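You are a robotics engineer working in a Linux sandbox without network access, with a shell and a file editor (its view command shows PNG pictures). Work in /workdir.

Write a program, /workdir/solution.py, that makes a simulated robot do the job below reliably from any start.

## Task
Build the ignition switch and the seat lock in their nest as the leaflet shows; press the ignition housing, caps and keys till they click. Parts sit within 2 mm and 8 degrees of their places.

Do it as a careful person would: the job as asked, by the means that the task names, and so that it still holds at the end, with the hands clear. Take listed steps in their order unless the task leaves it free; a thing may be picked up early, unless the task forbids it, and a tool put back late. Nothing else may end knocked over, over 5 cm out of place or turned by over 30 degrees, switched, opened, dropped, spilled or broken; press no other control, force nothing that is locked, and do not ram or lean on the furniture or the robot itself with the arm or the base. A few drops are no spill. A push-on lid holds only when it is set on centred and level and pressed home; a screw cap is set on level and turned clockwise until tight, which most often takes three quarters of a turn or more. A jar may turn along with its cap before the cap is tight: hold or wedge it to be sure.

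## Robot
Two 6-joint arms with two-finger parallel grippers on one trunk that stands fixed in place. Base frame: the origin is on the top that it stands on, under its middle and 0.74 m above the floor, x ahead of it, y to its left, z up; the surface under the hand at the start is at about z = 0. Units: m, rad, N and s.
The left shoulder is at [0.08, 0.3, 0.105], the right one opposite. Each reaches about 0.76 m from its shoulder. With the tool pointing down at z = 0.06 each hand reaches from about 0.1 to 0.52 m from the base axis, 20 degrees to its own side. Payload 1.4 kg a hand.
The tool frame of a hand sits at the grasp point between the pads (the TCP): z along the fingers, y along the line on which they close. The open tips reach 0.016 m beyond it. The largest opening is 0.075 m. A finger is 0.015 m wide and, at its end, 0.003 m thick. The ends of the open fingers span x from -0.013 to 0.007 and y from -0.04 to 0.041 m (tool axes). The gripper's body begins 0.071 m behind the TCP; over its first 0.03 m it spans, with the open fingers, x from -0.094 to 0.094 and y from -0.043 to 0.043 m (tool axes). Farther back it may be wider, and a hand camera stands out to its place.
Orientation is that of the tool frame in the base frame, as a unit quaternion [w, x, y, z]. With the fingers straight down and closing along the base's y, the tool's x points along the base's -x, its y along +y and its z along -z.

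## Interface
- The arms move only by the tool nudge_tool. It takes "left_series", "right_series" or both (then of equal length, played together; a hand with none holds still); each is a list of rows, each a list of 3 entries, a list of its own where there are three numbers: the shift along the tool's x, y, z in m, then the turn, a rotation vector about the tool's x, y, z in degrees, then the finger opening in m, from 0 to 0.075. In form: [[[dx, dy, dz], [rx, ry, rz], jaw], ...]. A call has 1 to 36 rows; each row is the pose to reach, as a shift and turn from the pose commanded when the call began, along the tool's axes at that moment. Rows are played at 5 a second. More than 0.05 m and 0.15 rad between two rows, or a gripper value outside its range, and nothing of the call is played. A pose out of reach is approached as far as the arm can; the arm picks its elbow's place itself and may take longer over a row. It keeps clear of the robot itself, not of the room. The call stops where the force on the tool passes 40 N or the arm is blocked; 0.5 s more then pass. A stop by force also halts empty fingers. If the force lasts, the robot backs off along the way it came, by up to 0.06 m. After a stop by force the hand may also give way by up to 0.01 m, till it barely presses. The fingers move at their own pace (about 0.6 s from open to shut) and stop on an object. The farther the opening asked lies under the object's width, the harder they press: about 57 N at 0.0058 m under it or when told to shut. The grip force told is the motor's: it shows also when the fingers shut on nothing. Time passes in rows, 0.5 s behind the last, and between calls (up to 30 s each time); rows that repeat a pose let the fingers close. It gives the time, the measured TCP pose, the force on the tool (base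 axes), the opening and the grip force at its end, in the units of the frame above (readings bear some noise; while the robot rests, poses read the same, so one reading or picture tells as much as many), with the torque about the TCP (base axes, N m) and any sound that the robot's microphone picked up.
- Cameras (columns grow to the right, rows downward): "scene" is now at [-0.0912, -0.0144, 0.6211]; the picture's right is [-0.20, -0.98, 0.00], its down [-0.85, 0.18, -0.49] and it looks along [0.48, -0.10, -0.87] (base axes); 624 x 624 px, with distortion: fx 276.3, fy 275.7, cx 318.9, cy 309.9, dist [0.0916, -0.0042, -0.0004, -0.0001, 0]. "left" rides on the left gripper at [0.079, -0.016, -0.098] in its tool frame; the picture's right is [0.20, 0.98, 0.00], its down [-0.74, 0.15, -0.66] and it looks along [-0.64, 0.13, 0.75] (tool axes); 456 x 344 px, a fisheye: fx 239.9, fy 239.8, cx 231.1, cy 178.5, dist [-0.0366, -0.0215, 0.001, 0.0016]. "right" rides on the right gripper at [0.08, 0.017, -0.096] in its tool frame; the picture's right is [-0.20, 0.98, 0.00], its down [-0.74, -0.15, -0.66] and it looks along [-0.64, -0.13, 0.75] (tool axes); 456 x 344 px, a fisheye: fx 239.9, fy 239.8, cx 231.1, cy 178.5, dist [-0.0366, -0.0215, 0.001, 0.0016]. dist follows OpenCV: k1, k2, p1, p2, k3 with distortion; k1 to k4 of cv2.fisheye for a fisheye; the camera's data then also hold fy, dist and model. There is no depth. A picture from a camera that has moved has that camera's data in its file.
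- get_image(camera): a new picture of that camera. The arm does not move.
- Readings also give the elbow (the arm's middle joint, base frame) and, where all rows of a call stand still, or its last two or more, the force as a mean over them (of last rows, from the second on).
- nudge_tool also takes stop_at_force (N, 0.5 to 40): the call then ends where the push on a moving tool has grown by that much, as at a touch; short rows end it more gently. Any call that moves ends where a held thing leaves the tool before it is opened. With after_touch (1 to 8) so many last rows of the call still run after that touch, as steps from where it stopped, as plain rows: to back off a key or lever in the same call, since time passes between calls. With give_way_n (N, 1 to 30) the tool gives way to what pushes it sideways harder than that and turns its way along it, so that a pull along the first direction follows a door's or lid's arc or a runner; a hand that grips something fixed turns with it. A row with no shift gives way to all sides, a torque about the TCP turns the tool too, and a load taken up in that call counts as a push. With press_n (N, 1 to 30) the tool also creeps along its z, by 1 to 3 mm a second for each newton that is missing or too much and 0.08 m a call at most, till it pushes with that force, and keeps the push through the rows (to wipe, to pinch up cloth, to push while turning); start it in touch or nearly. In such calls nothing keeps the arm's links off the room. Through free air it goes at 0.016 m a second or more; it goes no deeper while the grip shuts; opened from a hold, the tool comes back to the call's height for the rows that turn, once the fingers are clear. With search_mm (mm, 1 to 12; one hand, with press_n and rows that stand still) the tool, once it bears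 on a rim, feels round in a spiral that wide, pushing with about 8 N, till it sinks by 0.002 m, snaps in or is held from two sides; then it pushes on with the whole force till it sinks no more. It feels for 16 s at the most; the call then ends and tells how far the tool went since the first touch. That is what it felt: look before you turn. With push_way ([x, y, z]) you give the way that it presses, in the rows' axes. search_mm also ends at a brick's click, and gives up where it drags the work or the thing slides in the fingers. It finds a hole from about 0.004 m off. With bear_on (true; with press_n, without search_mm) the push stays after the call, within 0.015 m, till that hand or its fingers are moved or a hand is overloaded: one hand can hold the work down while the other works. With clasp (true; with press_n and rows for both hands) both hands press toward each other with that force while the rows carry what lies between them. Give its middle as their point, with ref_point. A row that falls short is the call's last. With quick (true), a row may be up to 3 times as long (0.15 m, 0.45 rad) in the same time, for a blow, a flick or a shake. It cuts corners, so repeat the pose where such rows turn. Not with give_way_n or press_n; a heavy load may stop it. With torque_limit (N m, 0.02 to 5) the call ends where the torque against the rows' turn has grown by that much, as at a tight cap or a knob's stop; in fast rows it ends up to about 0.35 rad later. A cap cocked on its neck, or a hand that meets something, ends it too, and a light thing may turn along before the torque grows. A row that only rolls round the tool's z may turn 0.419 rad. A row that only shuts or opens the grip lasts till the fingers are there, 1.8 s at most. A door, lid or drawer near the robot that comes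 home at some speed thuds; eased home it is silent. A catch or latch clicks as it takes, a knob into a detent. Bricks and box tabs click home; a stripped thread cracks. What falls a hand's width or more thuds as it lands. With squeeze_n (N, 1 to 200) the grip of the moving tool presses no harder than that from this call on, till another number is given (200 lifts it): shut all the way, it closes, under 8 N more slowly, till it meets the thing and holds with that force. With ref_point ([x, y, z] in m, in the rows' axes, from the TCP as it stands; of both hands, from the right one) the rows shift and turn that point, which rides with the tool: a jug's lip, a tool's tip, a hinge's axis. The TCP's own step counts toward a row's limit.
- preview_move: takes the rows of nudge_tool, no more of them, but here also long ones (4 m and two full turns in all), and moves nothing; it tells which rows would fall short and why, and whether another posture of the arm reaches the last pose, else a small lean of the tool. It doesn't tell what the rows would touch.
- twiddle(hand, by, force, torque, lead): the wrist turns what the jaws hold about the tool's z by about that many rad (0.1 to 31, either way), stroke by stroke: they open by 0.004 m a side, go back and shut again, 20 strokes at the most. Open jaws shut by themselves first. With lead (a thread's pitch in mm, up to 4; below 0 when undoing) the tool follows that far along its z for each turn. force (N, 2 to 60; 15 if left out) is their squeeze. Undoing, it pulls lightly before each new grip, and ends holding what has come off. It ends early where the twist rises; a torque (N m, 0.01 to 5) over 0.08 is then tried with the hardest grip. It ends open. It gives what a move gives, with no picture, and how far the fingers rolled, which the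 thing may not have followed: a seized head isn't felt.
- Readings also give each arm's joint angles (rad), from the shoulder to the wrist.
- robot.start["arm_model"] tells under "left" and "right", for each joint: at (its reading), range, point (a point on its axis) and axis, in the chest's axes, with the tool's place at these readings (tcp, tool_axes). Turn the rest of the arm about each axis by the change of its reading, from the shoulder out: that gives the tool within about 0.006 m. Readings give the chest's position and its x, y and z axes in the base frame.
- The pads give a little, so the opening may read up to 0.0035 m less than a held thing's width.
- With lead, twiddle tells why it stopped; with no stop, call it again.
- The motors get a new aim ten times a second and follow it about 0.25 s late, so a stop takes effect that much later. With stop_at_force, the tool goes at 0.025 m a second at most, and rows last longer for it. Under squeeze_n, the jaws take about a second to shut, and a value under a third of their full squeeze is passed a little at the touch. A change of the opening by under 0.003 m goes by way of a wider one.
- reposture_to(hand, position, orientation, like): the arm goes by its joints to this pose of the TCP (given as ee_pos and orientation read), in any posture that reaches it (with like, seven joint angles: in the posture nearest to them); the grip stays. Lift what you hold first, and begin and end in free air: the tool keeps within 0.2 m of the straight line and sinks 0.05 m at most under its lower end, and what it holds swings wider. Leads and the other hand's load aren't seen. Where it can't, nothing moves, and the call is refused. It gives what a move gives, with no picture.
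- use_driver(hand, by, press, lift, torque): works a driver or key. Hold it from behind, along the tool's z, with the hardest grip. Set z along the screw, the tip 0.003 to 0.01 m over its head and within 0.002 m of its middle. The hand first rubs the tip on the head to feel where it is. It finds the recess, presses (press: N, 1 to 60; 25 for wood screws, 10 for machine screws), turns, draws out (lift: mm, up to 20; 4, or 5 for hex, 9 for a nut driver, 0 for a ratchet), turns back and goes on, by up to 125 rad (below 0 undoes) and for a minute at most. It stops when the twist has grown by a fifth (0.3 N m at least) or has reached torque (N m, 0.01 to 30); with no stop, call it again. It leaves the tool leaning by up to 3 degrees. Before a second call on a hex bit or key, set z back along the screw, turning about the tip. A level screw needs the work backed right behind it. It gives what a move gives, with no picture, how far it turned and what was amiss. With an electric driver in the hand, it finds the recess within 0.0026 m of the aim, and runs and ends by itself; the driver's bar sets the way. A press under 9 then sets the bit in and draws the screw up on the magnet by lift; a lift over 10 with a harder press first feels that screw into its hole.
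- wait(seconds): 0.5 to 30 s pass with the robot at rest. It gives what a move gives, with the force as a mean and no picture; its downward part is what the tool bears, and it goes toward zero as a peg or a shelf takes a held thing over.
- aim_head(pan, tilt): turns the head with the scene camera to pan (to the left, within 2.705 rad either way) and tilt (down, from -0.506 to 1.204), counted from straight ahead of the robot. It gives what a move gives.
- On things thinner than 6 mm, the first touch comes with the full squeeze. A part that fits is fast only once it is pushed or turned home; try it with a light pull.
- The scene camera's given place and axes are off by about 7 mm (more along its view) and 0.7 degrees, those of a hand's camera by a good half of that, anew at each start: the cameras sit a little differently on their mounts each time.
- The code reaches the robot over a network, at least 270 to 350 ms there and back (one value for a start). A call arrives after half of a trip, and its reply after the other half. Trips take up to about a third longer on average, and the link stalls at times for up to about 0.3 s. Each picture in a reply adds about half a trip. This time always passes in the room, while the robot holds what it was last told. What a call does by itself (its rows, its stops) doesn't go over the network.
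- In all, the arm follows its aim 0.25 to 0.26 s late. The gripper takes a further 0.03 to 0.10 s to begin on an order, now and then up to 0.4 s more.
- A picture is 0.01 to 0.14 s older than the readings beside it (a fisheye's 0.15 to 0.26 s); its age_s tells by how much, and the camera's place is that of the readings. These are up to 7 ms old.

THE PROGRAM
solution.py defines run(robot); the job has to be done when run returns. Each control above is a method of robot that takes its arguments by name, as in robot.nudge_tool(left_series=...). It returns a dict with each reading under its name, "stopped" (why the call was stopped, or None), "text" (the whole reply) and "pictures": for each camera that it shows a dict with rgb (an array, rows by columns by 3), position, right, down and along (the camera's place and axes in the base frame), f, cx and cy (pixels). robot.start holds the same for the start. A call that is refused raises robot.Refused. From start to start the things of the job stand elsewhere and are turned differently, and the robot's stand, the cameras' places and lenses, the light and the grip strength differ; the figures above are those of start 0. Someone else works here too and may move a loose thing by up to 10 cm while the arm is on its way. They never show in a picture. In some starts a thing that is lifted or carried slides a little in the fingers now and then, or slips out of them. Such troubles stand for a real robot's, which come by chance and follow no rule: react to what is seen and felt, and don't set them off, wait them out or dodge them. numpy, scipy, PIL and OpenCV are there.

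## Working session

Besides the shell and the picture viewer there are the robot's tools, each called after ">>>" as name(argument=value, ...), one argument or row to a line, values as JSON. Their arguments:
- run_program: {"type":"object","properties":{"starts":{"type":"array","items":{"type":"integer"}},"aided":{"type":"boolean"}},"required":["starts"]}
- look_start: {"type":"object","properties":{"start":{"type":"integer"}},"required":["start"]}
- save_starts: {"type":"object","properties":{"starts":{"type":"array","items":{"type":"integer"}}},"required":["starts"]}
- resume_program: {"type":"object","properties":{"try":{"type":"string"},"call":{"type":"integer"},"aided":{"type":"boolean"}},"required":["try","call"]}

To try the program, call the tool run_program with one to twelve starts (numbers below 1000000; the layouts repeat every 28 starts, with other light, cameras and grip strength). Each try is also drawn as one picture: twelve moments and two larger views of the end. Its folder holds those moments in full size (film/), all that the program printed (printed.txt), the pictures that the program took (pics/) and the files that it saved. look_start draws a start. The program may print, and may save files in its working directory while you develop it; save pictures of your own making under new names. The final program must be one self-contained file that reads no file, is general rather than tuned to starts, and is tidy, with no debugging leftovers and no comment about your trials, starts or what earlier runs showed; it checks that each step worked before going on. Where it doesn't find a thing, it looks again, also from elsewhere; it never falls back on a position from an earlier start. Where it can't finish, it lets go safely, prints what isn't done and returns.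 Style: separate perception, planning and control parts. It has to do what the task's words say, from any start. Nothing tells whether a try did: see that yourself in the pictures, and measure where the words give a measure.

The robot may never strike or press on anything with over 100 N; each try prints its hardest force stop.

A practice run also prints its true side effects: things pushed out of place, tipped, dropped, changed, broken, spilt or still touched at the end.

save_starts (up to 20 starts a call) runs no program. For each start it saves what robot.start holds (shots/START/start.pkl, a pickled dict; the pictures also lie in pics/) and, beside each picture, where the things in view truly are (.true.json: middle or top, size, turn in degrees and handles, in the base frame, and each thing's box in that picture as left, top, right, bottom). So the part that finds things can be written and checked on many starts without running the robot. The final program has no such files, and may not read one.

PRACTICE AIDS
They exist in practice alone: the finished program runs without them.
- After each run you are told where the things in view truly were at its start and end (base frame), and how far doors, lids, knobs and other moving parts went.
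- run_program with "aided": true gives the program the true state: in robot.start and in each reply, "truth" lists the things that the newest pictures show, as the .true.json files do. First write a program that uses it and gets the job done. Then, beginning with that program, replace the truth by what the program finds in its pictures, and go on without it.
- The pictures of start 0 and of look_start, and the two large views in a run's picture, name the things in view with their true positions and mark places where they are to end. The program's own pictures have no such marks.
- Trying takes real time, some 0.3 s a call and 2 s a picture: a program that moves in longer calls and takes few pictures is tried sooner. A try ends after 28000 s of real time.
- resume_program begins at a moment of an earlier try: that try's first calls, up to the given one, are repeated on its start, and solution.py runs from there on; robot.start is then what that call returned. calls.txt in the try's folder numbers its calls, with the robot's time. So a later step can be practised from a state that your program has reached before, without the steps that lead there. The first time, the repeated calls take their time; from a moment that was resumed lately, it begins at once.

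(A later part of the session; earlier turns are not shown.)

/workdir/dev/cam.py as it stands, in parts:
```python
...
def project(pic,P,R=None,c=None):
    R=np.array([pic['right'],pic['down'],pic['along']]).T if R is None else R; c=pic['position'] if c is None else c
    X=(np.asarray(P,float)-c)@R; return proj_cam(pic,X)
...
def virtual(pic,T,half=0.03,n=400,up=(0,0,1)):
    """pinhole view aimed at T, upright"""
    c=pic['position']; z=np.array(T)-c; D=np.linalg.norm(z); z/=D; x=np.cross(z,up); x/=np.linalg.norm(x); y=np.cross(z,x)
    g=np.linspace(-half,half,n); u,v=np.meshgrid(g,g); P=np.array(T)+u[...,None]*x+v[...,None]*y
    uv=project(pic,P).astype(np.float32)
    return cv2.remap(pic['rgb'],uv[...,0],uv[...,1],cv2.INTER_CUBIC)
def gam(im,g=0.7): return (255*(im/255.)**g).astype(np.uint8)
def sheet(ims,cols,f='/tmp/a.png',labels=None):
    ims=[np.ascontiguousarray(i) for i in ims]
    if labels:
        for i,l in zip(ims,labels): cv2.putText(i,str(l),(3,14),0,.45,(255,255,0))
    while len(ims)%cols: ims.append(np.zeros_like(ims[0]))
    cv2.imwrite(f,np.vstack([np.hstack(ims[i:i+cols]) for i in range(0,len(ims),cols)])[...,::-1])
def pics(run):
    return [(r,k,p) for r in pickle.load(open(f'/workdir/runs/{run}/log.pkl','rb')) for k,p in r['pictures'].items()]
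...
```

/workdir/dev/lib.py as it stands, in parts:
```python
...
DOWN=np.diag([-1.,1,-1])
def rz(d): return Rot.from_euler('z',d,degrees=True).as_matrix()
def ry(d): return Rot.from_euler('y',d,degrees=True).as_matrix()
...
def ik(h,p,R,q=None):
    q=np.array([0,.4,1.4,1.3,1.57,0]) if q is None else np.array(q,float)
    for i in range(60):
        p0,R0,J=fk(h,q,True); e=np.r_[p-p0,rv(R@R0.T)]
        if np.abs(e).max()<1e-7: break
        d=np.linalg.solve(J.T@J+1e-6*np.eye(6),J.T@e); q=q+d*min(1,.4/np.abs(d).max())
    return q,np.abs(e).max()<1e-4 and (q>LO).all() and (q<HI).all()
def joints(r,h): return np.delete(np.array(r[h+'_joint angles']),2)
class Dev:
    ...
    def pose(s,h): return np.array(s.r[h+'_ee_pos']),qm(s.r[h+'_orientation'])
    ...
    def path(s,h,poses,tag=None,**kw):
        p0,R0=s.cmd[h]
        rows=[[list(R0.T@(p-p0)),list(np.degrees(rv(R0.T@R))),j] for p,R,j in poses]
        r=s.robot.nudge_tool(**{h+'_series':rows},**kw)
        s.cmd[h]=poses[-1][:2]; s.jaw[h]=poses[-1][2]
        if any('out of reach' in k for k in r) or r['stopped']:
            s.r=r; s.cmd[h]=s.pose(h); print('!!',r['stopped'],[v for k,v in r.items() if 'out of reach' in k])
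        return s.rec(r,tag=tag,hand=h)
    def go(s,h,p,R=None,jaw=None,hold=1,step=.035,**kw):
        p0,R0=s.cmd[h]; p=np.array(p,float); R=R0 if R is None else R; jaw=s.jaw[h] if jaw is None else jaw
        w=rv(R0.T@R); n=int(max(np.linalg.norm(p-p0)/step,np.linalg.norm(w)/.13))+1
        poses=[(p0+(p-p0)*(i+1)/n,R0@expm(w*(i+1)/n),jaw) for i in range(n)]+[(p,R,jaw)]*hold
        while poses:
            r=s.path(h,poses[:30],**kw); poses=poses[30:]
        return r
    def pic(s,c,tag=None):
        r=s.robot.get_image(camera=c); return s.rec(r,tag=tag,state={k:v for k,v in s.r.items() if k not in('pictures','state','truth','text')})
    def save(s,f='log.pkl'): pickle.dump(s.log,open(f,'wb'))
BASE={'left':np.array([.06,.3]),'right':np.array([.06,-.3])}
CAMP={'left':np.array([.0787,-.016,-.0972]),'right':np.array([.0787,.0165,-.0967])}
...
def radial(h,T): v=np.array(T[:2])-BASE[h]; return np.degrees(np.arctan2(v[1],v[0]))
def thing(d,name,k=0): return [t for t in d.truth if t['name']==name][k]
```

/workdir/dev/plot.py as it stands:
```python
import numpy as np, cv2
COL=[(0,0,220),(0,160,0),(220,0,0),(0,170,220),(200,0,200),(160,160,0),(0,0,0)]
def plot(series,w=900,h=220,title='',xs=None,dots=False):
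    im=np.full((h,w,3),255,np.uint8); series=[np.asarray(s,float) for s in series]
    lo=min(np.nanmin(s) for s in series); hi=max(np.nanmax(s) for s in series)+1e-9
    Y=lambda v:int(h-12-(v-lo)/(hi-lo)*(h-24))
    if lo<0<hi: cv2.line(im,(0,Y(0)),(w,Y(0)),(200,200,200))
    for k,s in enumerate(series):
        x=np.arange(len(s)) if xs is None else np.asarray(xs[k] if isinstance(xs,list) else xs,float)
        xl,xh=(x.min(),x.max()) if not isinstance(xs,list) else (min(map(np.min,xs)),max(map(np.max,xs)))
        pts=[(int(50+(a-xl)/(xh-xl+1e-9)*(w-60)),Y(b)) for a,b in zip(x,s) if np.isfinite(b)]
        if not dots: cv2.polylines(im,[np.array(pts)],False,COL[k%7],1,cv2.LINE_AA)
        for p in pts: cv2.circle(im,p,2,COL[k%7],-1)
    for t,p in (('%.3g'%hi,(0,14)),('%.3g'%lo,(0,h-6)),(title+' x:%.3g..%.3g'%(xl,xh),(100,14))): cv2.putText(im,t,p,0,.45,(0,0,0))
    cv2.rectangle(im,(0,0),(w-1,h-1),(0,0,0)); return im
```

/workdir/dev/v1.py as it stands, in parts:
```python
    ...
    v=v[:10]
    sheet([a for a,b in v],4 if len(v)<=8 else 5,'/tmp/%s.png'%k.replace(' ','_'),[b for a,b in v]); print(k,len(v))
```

View /tmp/a.png

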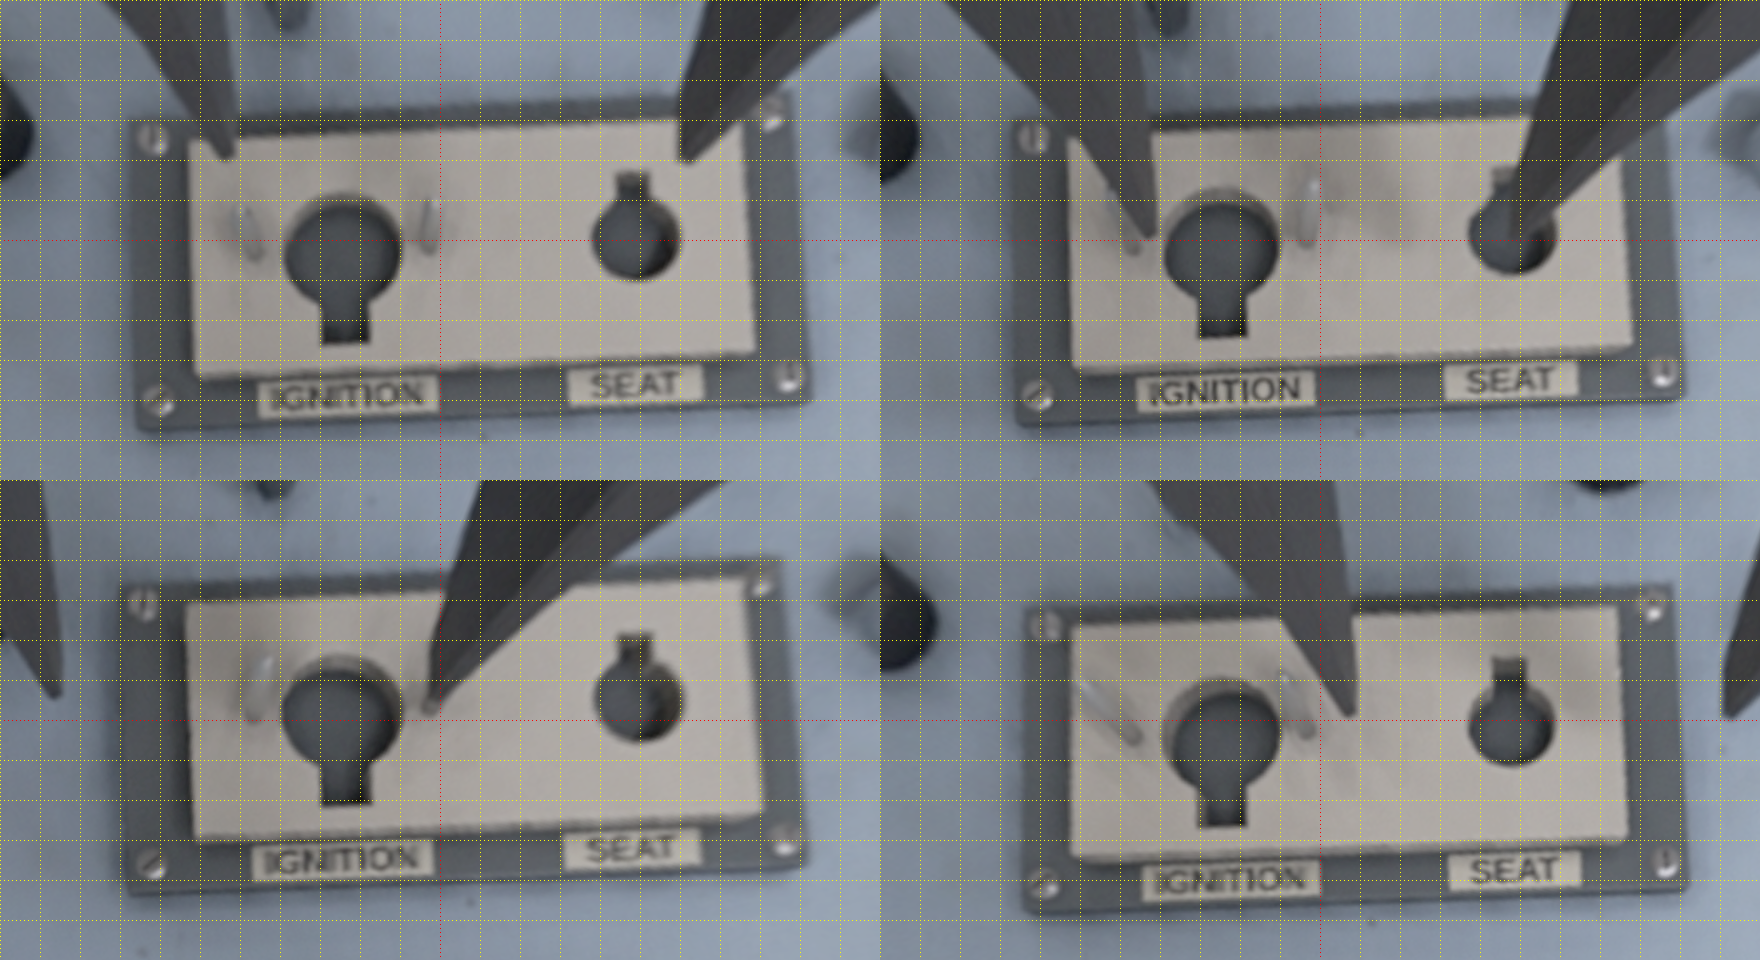

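```bash
cd /workdir; cat > solution.py <<'EOF'
import sys; sys.path.insert(0,'/workdir/dev')
from lib import *
def settle(d,h,p,R,n=2,**k):
    d.go(h,p,R,**k)
    for i in range(n):
        e=p-d.pose(h)[0]
        if np.linalg.norm(e)<.001: break
        d.go(h,d.cmd[h][0]+e,hold=0)
def run(robot):
    d=Dev(robot); h='right'
    T=[t for t in d.truth if t['size'][2]<0.06]
    leaf=thing(d,'leaflet')
    cb=thing(d,'contact block')['centre']
    if abs(cb[0]-.387)<.002:
        names=['contact block','scooter key']
        # leaflet panels
        for j in (.0,.02,.04,.06,.075):
            d.go('right',d.cmd['right'][0],jaw=j,hold=4); d.pic('right',tag='jaw')
            d.go('left',d.cmd['left'][0],jaw=j,hold=4); d.pic('left',tag='jaw')
        for hh,ys in (('left',(.11,.01)),('right',(-.19,-.09))):
            d.go(hh,[.40,.3 if hh=='left' else -.3,.16],ry(-40)@DOWN)
            for y in ys:
                for z in (.215,.135,.055):
                    x=.49+.6*z
                    R=rz(-12 if hh=='left' else 12)@ry(-35)@DOWN
                    d.go(hh,[x-.05,y,z+.005],R); d.pic(hh,tag='leaf')
                d.go(hh,[.43,y,.2])
            d.go(hh,[.40,.3 if hh=='left' else -.3,.16],ry(-40)@DOWN)
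    elif abs(cb[0]-.177)<.002: names=['ignition housing','greased barrel']
    elif abs(cb[0]-.134)<.002: names=['seat lock housing','black face cap']
    else: names=['silver face cap','greased barrel']
    L=np.array([.35,0,.2])
    RB=rz(-90)@ry(-90)@DOWN
    dirn=np.array([-.2,-.03,.98])
    pB=L-RB@(CAMP['left']+.062*dirn)
    print(ik('left',pB,RB))
    d.go('left',[.35,.25,.2],rz(-40)@ry(-60)@DOWN,jaw=0.0)
    d.go('left',pB+[0,.1,0],RB)
    for n in names:
        t=min([t for t in T if t['name']==n],key=lambda t:np.linalg.norm(t['centre'][:2]-BASE[h]))
        c=np.array(t['centre']); az=radial(h,c); top=t['foot_top_z'][1]
        if n=='scooter key': az=0
        R=rz(az)@DOWN; p=np.array([c[0],c[1],top-(.012 if n in('scooter key','greased barrel') else .009)+.016])+R@[.003,0,0]
        if n=='contact block': p[2]-=.005
        d.go(h,[p[0],p[1],.11],R,jaw=.05); settle(d,h,p+[0,0,.02],R); d.pic(h,tag='above '+n)
        settle(d,h,p,R); d.pic(h,tag='at '+n); cmd=d.cmd[h]
        d.go(h,cmd[0],jaw=0.,hold=6,squeeze_n=25); print(n,d.r['right_opening'],d.r['right_grasp_force']); d.pic(h,tag='grip '+n)
        d.go(h,[p[0],p[1],.13],R); d.pic(h,tag='held '+n)
        off=.016+(0.012 if 'housing' in n or 'barrel' in n else .02 if 'key' in n else 0)
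        d.go(h,[.35,-.15,.2],rz(40)@ry(-60)@DOWN)
        first=True
        for az,roll in ((88,0),(55,0),(15,0),(15,45),(15,90),(15,-45),(15,-90),(55,-90)):
            RA=rz(az)@ry(-90)@DOWN@rz(roll)
            pA=L-RA@[-.003,0,off]+[0,-.008 if az>80 else 0,0]
            if not ik(h,pA,RA,joints(d.r,h))[1]: print('no',az,roll); continue
            d.go(h,pA,RA)
            if first: d.go('left',pB,RB); first=False
            d.pic('left',tag='show %s %d %d'%(n,az,roll))
        d.go('left',pB+[0,.1,0],RB)
        d.go(h,[.35,-.15,.2],rz(40)@ry(-60)@DOWN)
        d.go(h,[p[0],p[1],.13],R); d.pic(h,tag='held '+n)
        if n!='scooter key':
            d.go(h,cmd[0]+[0,0,.001],cmd[1]); d.go(h,d.cmd[h][0],jaw=.05,hold=4); d.go(h,[p[0],p[1],.11])
    d.save()
EOF
```

```text
(no output)
```

>>> run_program(
  starts=[0,11,6,20],
  aided=true,
)

```text
start 0: the program ran to its end; ended at 187 s after 127 calls; force stops 0; side effects: sc key is still touched; picture: runs/007_start0/film.png
truly, at the start (base frame, m): contact block middle [0.387, -0.18, 0.01], turned 18.0 degrees; seat lock housing middle [0.256, -0.431, 0.015], turned -177.0 degrees; greased barrel middle [0.188, 0.0, 0.017], turned 46.0 degrees; greased barrel middle [0.369, -0.058, 0.017], turned 121.0 degrees; ignition housing middle [0.177, 0.218, 0.015], turned -167.0 degrees; black face cap middle [0.34, 0.027, 0.008], turned 103.0 degrees; silver face cap middle [0.324, -0.226, 0.008], turned 14.0 degrees; scooter key middle [0.333, -0.331, 0.031], turned -90.0 degrees; scooter key middle [0.333, -0.373, 0.031], turned -90.0 degrees; stock carton middle [0.65, 0.38, 0.045], turned -84.0 degrees; leaflet middle [0.585, -0.039, 0.133], turned -90.0 degrees; stock carton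 middle [0.66, -0.57, 0.045], turned -94.0 degrees
truly, at the end (base frame, m): contact block middle [0.386, -0.175, 0.01], turned 19.0 degrees; seat lock housing middle [0.256, -0.431, 0.015], turned -177.0 degrees; greased barrel middle [0.188, 0.0, 0.017], turned 46.0 degrees; greased barrel middle [0.369, -0.058, 0.017], turned 121.0 degrees; ignition housing middle [0.177, 0.218, 0.015], turned -167.0 degrees; black face cap middle [0.34, 0.027, 0.008], turned 103.0 degrees; silver face cap middle [0.324, -0.226, 0.008], turned 14.0 degrees; scooter key middle [0.337, -0.326, 0.104], turned -91.0 degrees; scooter key middle [0.333, -0.373, 0.031], turned -90.0 degrees; leaflet middle [0.585, -0.039, 0.133], turned -90.0 degrees; stock carton middle [0.66, -0.57, 0.045], turned -94.0 degrees
!! None ["row 8 (row 8: the arm can't take that pose from this posture; short by 0.026 m and 0.017 rad)"]
!! None ["row 3 (row 3: the arm can't take that pose from this posture; short by 0.004 m and 0.0 rad)"]
!! None ["row 7 (row 7: the arm can't take that pose from this posture; short by 0.006 m and 0.0 rad)"]
!! None ["row 5 (row 5: the arm can't take that pose from this posture; short by 0.034 m and 0.0 rad)"]
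(array([ 0.505 ,  0.0469,  1.9977, -0.4739,  0.505 , -0.    ]), np.True_)
contact block 0.038 21.6
scooter key 0.006 24.9

start 11: the program ran to its end; ended at 124 s after 76 calls; force stops 0; side effects: none; picture: runs/007_start11/film.png
truly, at the start (base frame, m): contact block middle [0.177, 0.214, 0.01], turned 159.0 degrees; seat lock housing middle [0.194, 0.022, 0.015], turned 166.0 degrees; greased barrel middle [0.158, 0.098, 0.017], turned 159.0 degrees; greased barrel middle [0.434, -0.172, 0.017], turned -162.0 degrees; ignition housing middle [0.273, -0.204, 0.015], turned 179.0 degrees; black face cap middle [0.177, -0.075, 0.008], turned 92.0 degrees; silver face cap middle [0.133, -0.045, 0.008], turned 2.0 degrees; scooter key middle [0.333, -0.281, 0.031], turned -90.0 degrees; scooter key middle [0.333, -0.323, 0.031], turned -90.0 degrees; stock carton middle [0.65, 0.43, 0.045], turned -84.0 degrees; leaflet middle [0.569, 0.014, 0.133], turned -86.0 degrees; stock carton middle [0.66, -0.52, 0.045], turned -94.0 degrees
truly, at the end (base frame, m): contact block middle [0.177, 0.214, 0.01], turned 159.0 degrees; seat lock housing middle [0.194, 0.022, 0.015], turned 166.0 degrees; greased barrel middle [0.158, 0.098, 0.017], turned 159.0 degrees; greased barrel middle [0.317, -0.228, 0.007], turned -132.0 degrees; ignition housing middle [0.275, -0.204, 0.015], turned -178.0 degrees; black face cap middle [0.177, -0.075, 0.008], turned 92.0 degrees; silver face cap middle [0.133, -0.045, 0.008], turned 2.0 degrees; scooter key middle [0.333, -0.281, 0.031], turned -90.0 degrees; scooter key middle [0.333, -0.323, 0.031], turned -90.0 degrees; leaflet middle [0.569, 0.014, 0.133], turned -86.0 degrees; stock carton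 middle [0.66, -0.52, 0.045], turned -94.0 degrees
(array([ 0.505 ,  0.0469,  1.9977, -0.4739,  0.505 , -0.    ]), np.True_)
ignition housing 0.0268 20.6
greased barrel 0.014 21.4
!! None ['row 3 (row 3: joint 4 at its end (1 is at the shoulder); short by 0.009 m and 0.0 rad)']
!! stopped in row 9 (right hand): the held thing left the tool; the commanded pose is now the measured one []

start 6: the program ran to its end; ended at 120 s after 75 calls; force stops 0; side effects: none; picture: runs/007_start6/film.png
truly, at the start (base frame, m): contact block middle [0.134, 0.078, 0.01], turned -177.0 degrees; seat lock housing middle [0.255, -0.213, 0.015], turned -14.0 degrees; greased barrel middle [0.376, 0.14, 0.017], turned -4.0 degrees; greased barrel middle [0.41, 0.043, 0.017], turned -101.0 degrees; ignition housing middle [0.238, 0.136, 0.015], turned 95.0 degrees; black face cap middle [0.348, -0.076, 0.008], turned 16.0 degrees; silver face cap middle [0.418, -0.048, 0.008], turned -149.0 degrees; scooter key middle [0.333, -0.181, 0.031], turned -90.0 degrees; scooter key middle [0.333, -0.223, 0.031], turned -90.0 degrees; leaflet middle [0.57, 0.113, 0.133], turned -95.0 degrees; stock carton middle [0.66, -0.42, 0.045], turned -94.0 degrees; stock carton middle [0.65, 0.53, 0.045], turned -84.0 degrees
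truly, at the end (base frame, m): contact block middle [0.134, 0.078, 0.01], turned -177.0 degrees; seat lock housing middle [0.248, -0.217, 0.015], turned -17.0 degrees; greased barrel middle [0.376, 0.14, 0.017], turned -4.0 degrees; greased barrel middle [0.41, 0.043, 0.017], turned -101.0 degrees; ignition housing middle [0.238, 0.136, 0.015], turned 95.0 degrees; black face cap middle [0.347, -0.079, 0.008], turned 27.0 degrees; silver face cap middle [0.418, -0.048, 0.008], turned -149.0 degrees; scooter key middle [0.333, -0.181, 0.031], turned -90.0 degrees; scooter key middle [0.333, -0.223, 0.031], turned -90.0 degrees; leaflet middle [0.57, 0.113, 0.133], turned -95.0 degrees
(array([ 0.505 ,  0.0469,  1.9977, -0.4739,  0.505 , -0.    ]), np.True_)
seat lock housing 0.0203 26.2
!! stopped in row 4 (right hand): the held thing left the tool; the commanded pose is now the measured one []
black face cap 0.0276 20.7

start 20: the program ran to its end; ended at 125 s after 75 calls; force stops 0; side effects: none; picture: runs/007_start20/film.png
truly, at the start (base frame, m): contact block middle [0.434, 0.081, 0.01], turned -146.0 degrees; seat lock housing middle [0.286, 0.115, 0.015], turned -78.0 degrees; greased barrel middle [0.401, -0.095, 0.017], turned 180.0 degrees; greased barrel middle [0.19, -0.046, 0.017], turned -47.0 degrees; ignition housing middle [0.193, 0.203, 0.015], turned -111.0 degrees; black face cap middle [0.369, -0.205, 0.008], turned -16.0 degrees; silver face cap middle [0.208, -0.098, 0.008], turned -45.0 degrees; scooter key middle [0.333, -0.281, 0.031], turned -90.0 degrees; scooter key middle [0.333, -0.323, 0.031], turned -90.0 degrees; leaflet middle [0.572, -0.184, 0.133], turned -86.0 degrees; stock carton middle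 [0.65, 0.43, 0.045], turned -84.0 degrees; stock carton middle [0.66, -0.52, 0.045], turned -94.0 degrees
truly, at the end (base frame, m): seat lock housing middle [0.286, 0.115, 0.015], turned -78.0 degrees; greased barrel middle [0.401, -0.095, 0.017], turned 180.0 degrees; greased barrel middle [0.19, -0.045, 0.017], turned -45.0 degrees; ignition housing middle [0.193, 0.203, 0.015], turned -111.0 degrees; black face cap middle [0.369, -0.205, 0.008], turned -16.0 degrees; silver face cap middle [0.207, -0.095, 0.008], turned -47.0 degrees; scooter key middle [0.333, -0.281, 0.031], turned -90.0 degrees; scooter key middle [0.333, -0.323, 0.031], turned -90.0 degrees; leaflet middle [0.572, -0.184, 0.133], turned -86.0 degrees
(array([ 0.505 ,  0.0469,  1.9977, -0.4739,  0.505 , -0.    ]), np.True_)
silver face cap 0.0231 24.6
greased barrel 0.0137 24.8
```

```bash
cd /workdir/dev; cat > v2.py <<'EOF'
from cam import *
by={}
for s in (0,11,6,20):
    for r,k,p in pics(f'007_start{s}'):
        if r['tag'].startswith('show'):
            w=r['tag'].split(); n=' '.join(w[1:-2])
            ts=[t for t in r['truth'] if t['name']==n]
            t=min(ts,key=lambda t:np.linalg.norm(t['centre']-p['position'])); c=np.array(t['centre'])
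            by.setdefault(n+str(s),[]).append((gam(virtual(p,c,.034 if n in ('scooter key','ignition housing') else .026,400)),r['tag']))
for k,v in by.items():
    sheet([a for a,b in v],4,'/tmp/%s.png'%k.replace(' ','_'),[b for a,b in v]); print(k,len(v))
EOF
python3 v2.py
```

```text
contact block0 8
scooter key0 8
ignition housing11 8
greased barrel11 8
seat lock housing6 8
black face cap6 8
silver face cap20 8
greased barrel20 8
```

View /tmp/greased_barrel20.png

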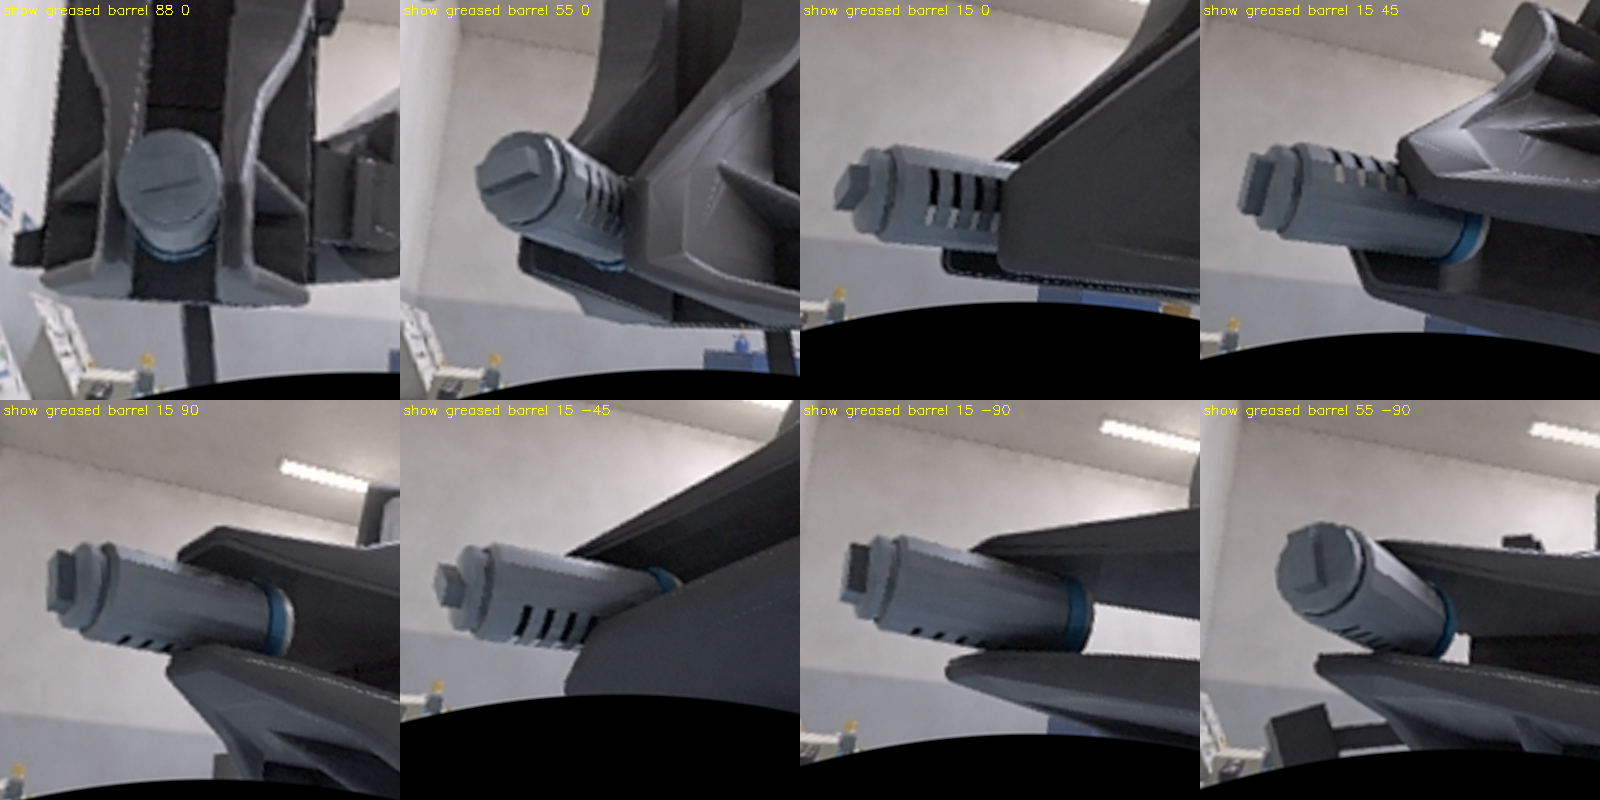

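View /tmp/ignition_housing11.png

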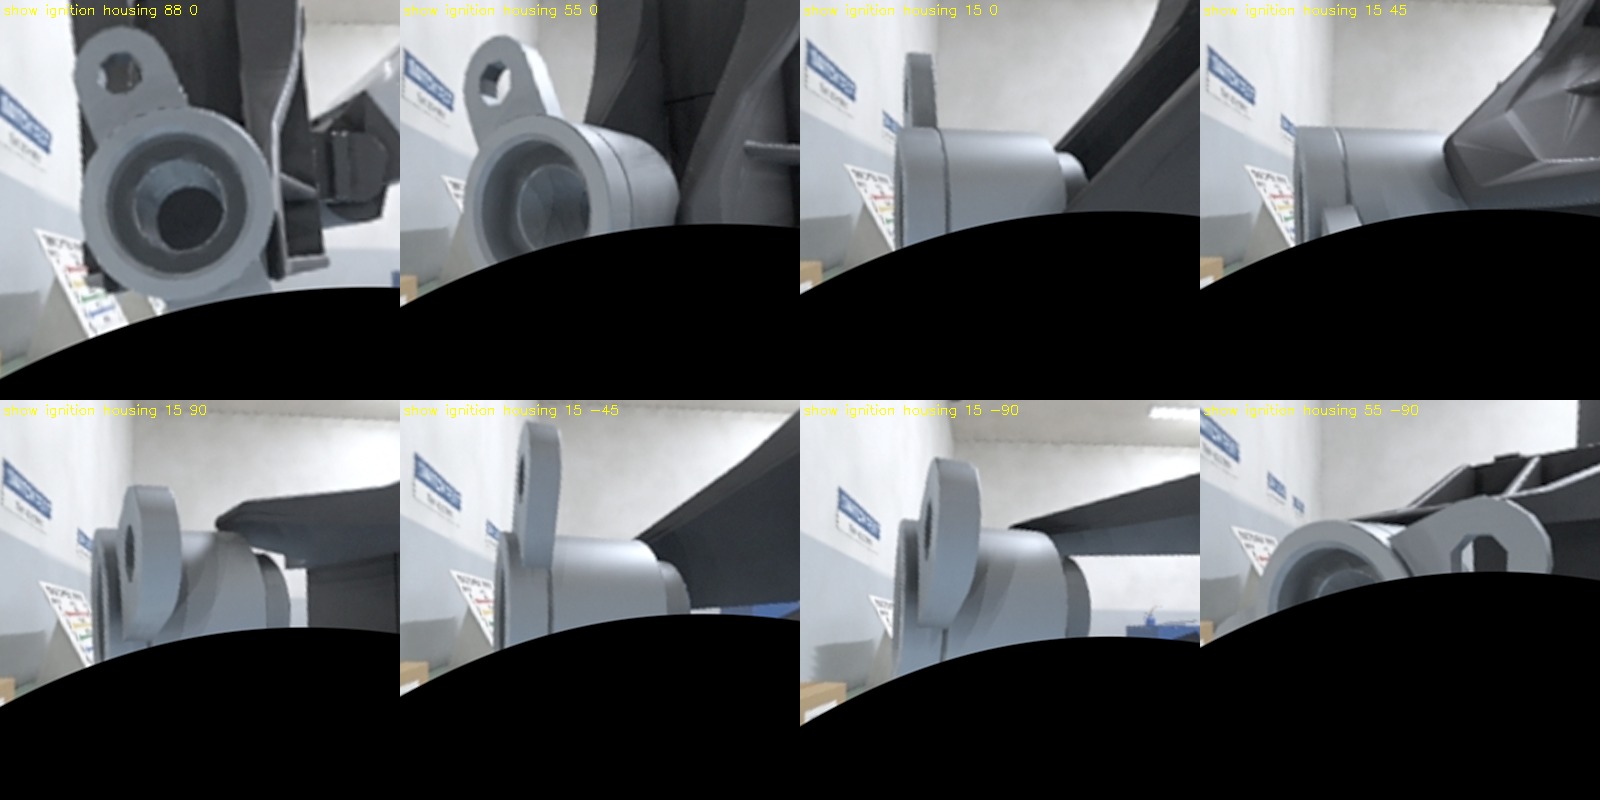

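View /tmp/scooter_key0.png

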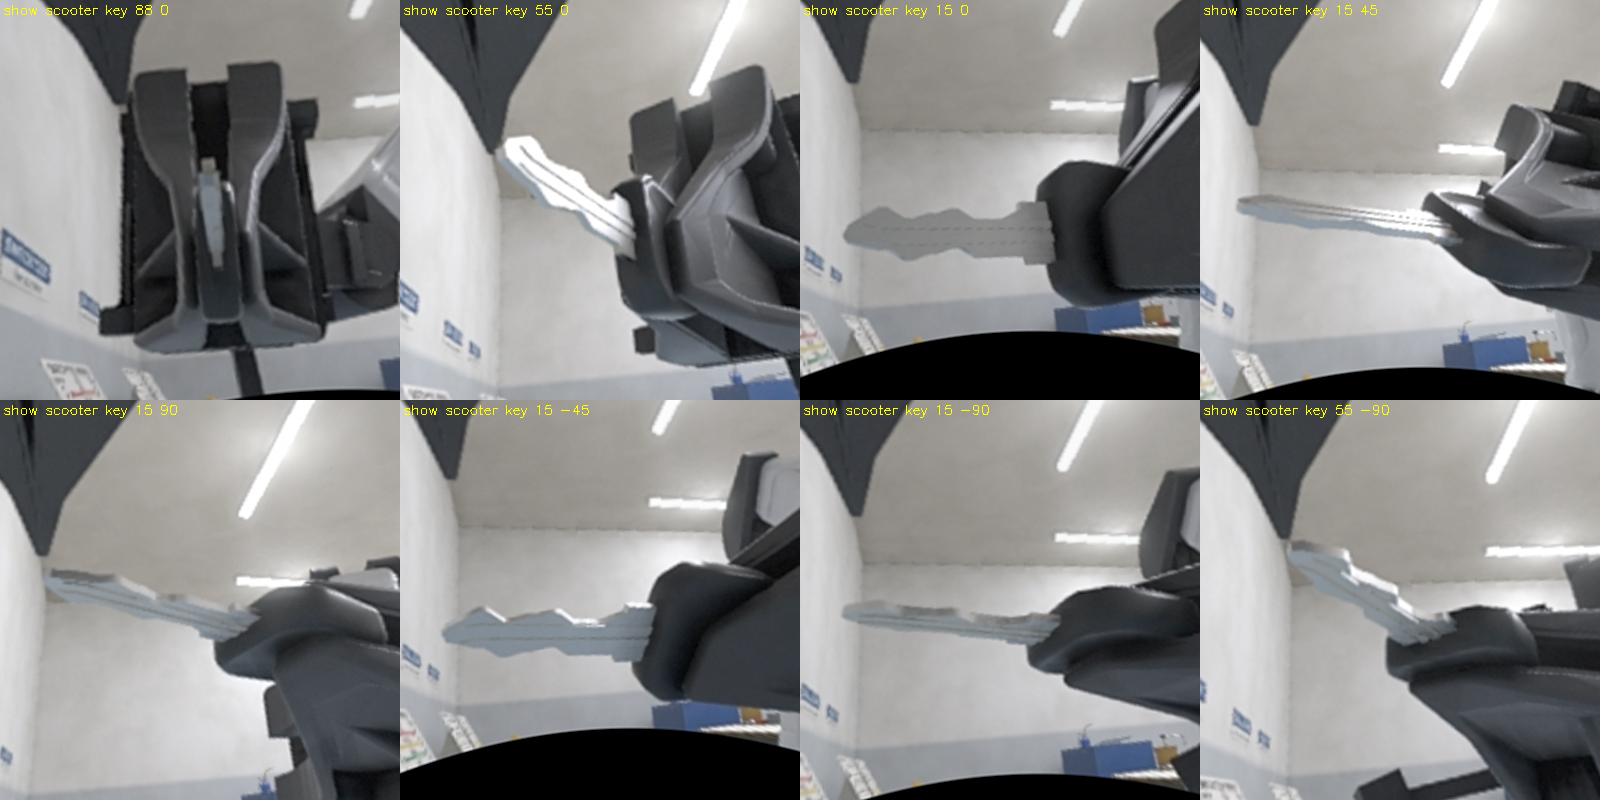

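```bash
cd /workdir/dev; python3 -c "
import cv2,numpy as np
a=[cv2.imread(f'/tmp/{n}.png') for n in ('contact_block0','seat_lock_housing6','black_face_cap6','silver_face_cap20')]
rows=[np.hstack([x[:340,:1200],x[400:740,:400]]) for x in a]
cv2.imwrite('/tmp/b.png',np.vstack(rows))
from cam import *
P=[p for r,k,p in pics('007_start0') if r['tag']=='leaf']
sheet([gam(cv2.resize(p['rgb'][::-1,::-1][50:,100:356],None,fx=1.85,fy=1.85,interpolation=cv2.INTER_CUBIC),.8) for i,p in enumerate(P) if i%3],4)
"
```

```text
(no output)
```

View /tmp/b.png

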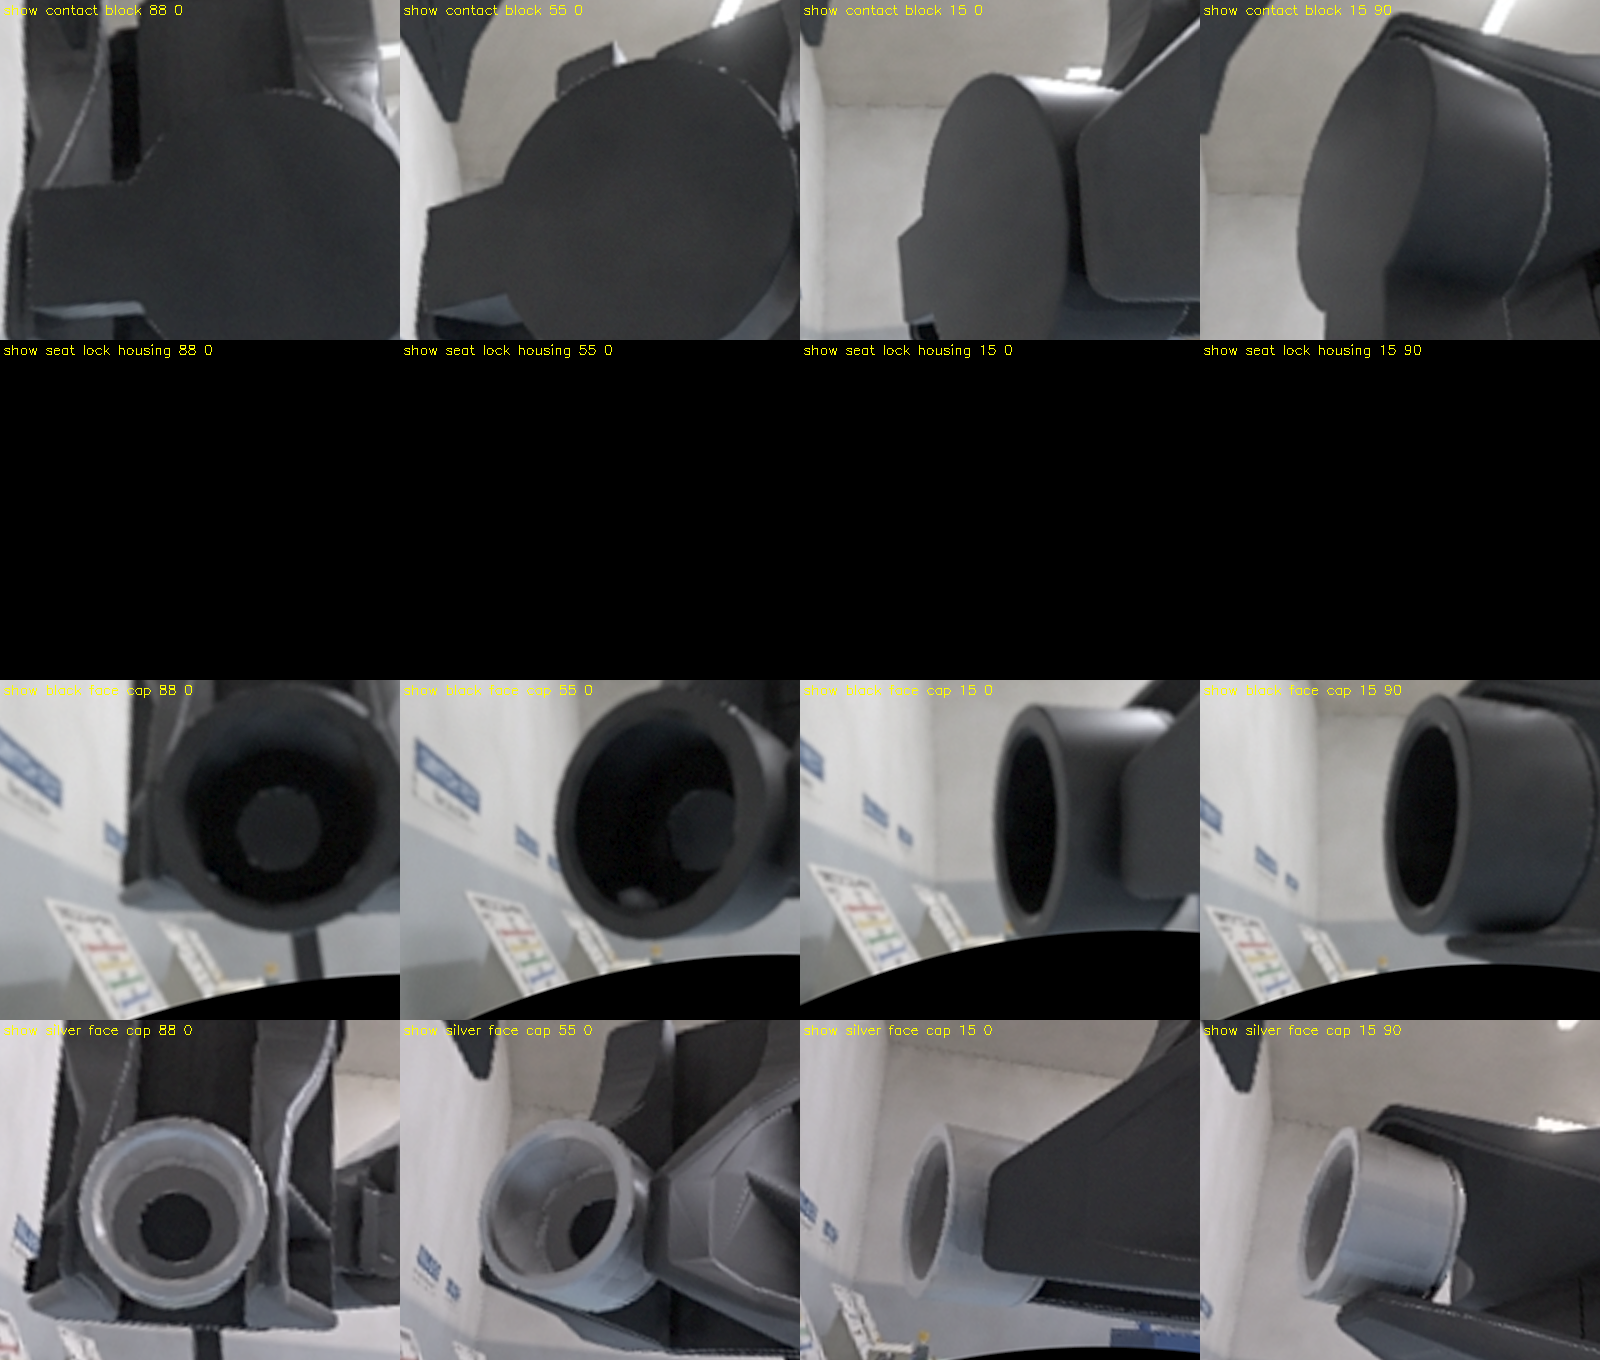

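View /tmp/a.png

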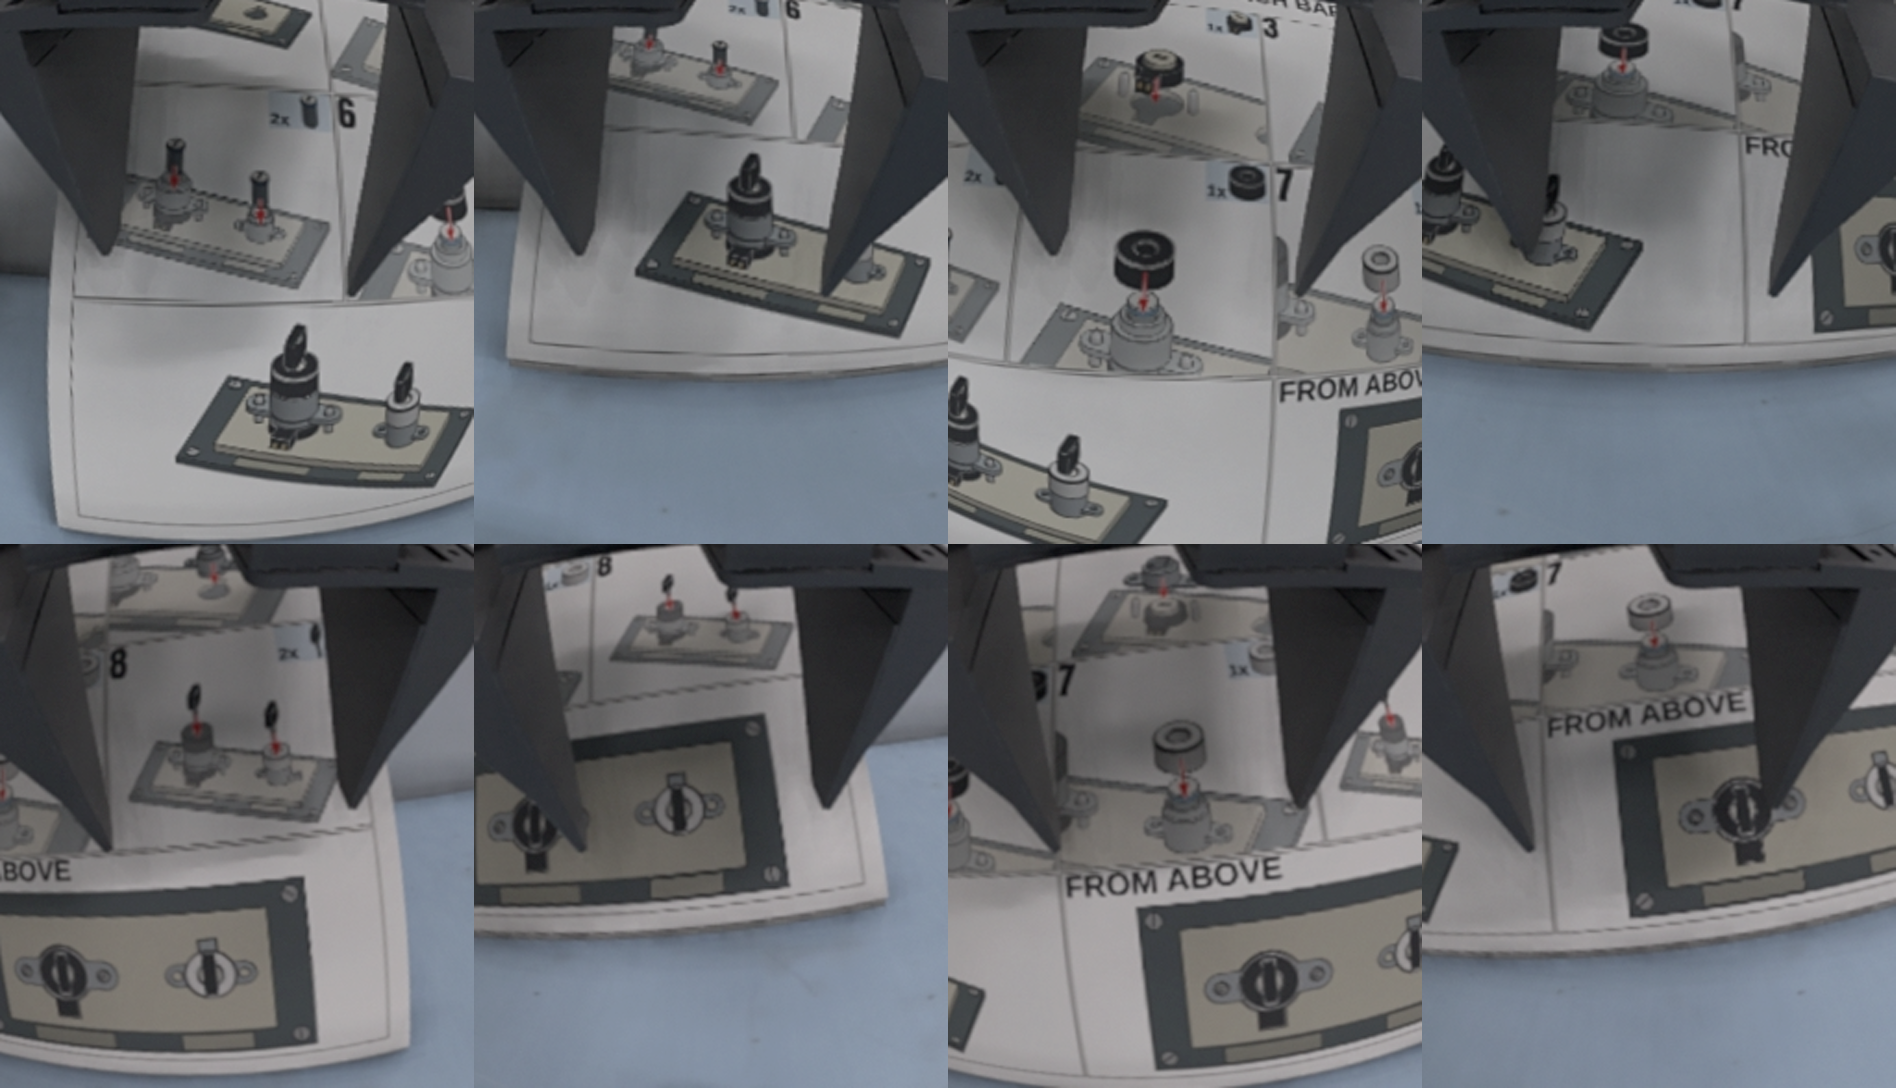

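```bash
cd /workdir
cd dev; python3 -c "
from cam import *
P=[(r,k,p) for r,k,p in pics('007_start0') if r['tag']=='jaw']
print([(k,r['state'][k+'_opening']) for r,k,p in P])
ims=[gam(p['rgb'],.55) for r,k,p in P if k=='right'][::2]
Q=[(r,k,p) for s in (6,11,20,0) for r,k,p in pics(f'007_start{s}') if r['tag'].split()[0] in('grip',)]
ims=[cv2.resize(i[70:,60:420],None,fx=1.7,fy=1.7,interpolation=cv2.INTER_CUBIC) for i in ims]
sheet(ims,3,'/tmp/a.png')
sheet([cv2.resize(gam(p['rgb'],.7)[60:220,160:320],None,fx=2.5,fy=2.5,interpolation=cv2.INTER_CUBIC) for r,k,p in Q],4,'/tmp/b.png',[r['tag'] for r,k,p in Q])
"
```

```text
[('right', 0.0), ('left', 0.0), ('right', 0.02), ('left', 0.0201), ('right', 0.04), ('left', 0.0399), ('right', 0.0605), ('left', 0.06), ('right', 0.0748), ('left', 0.0751)]
```

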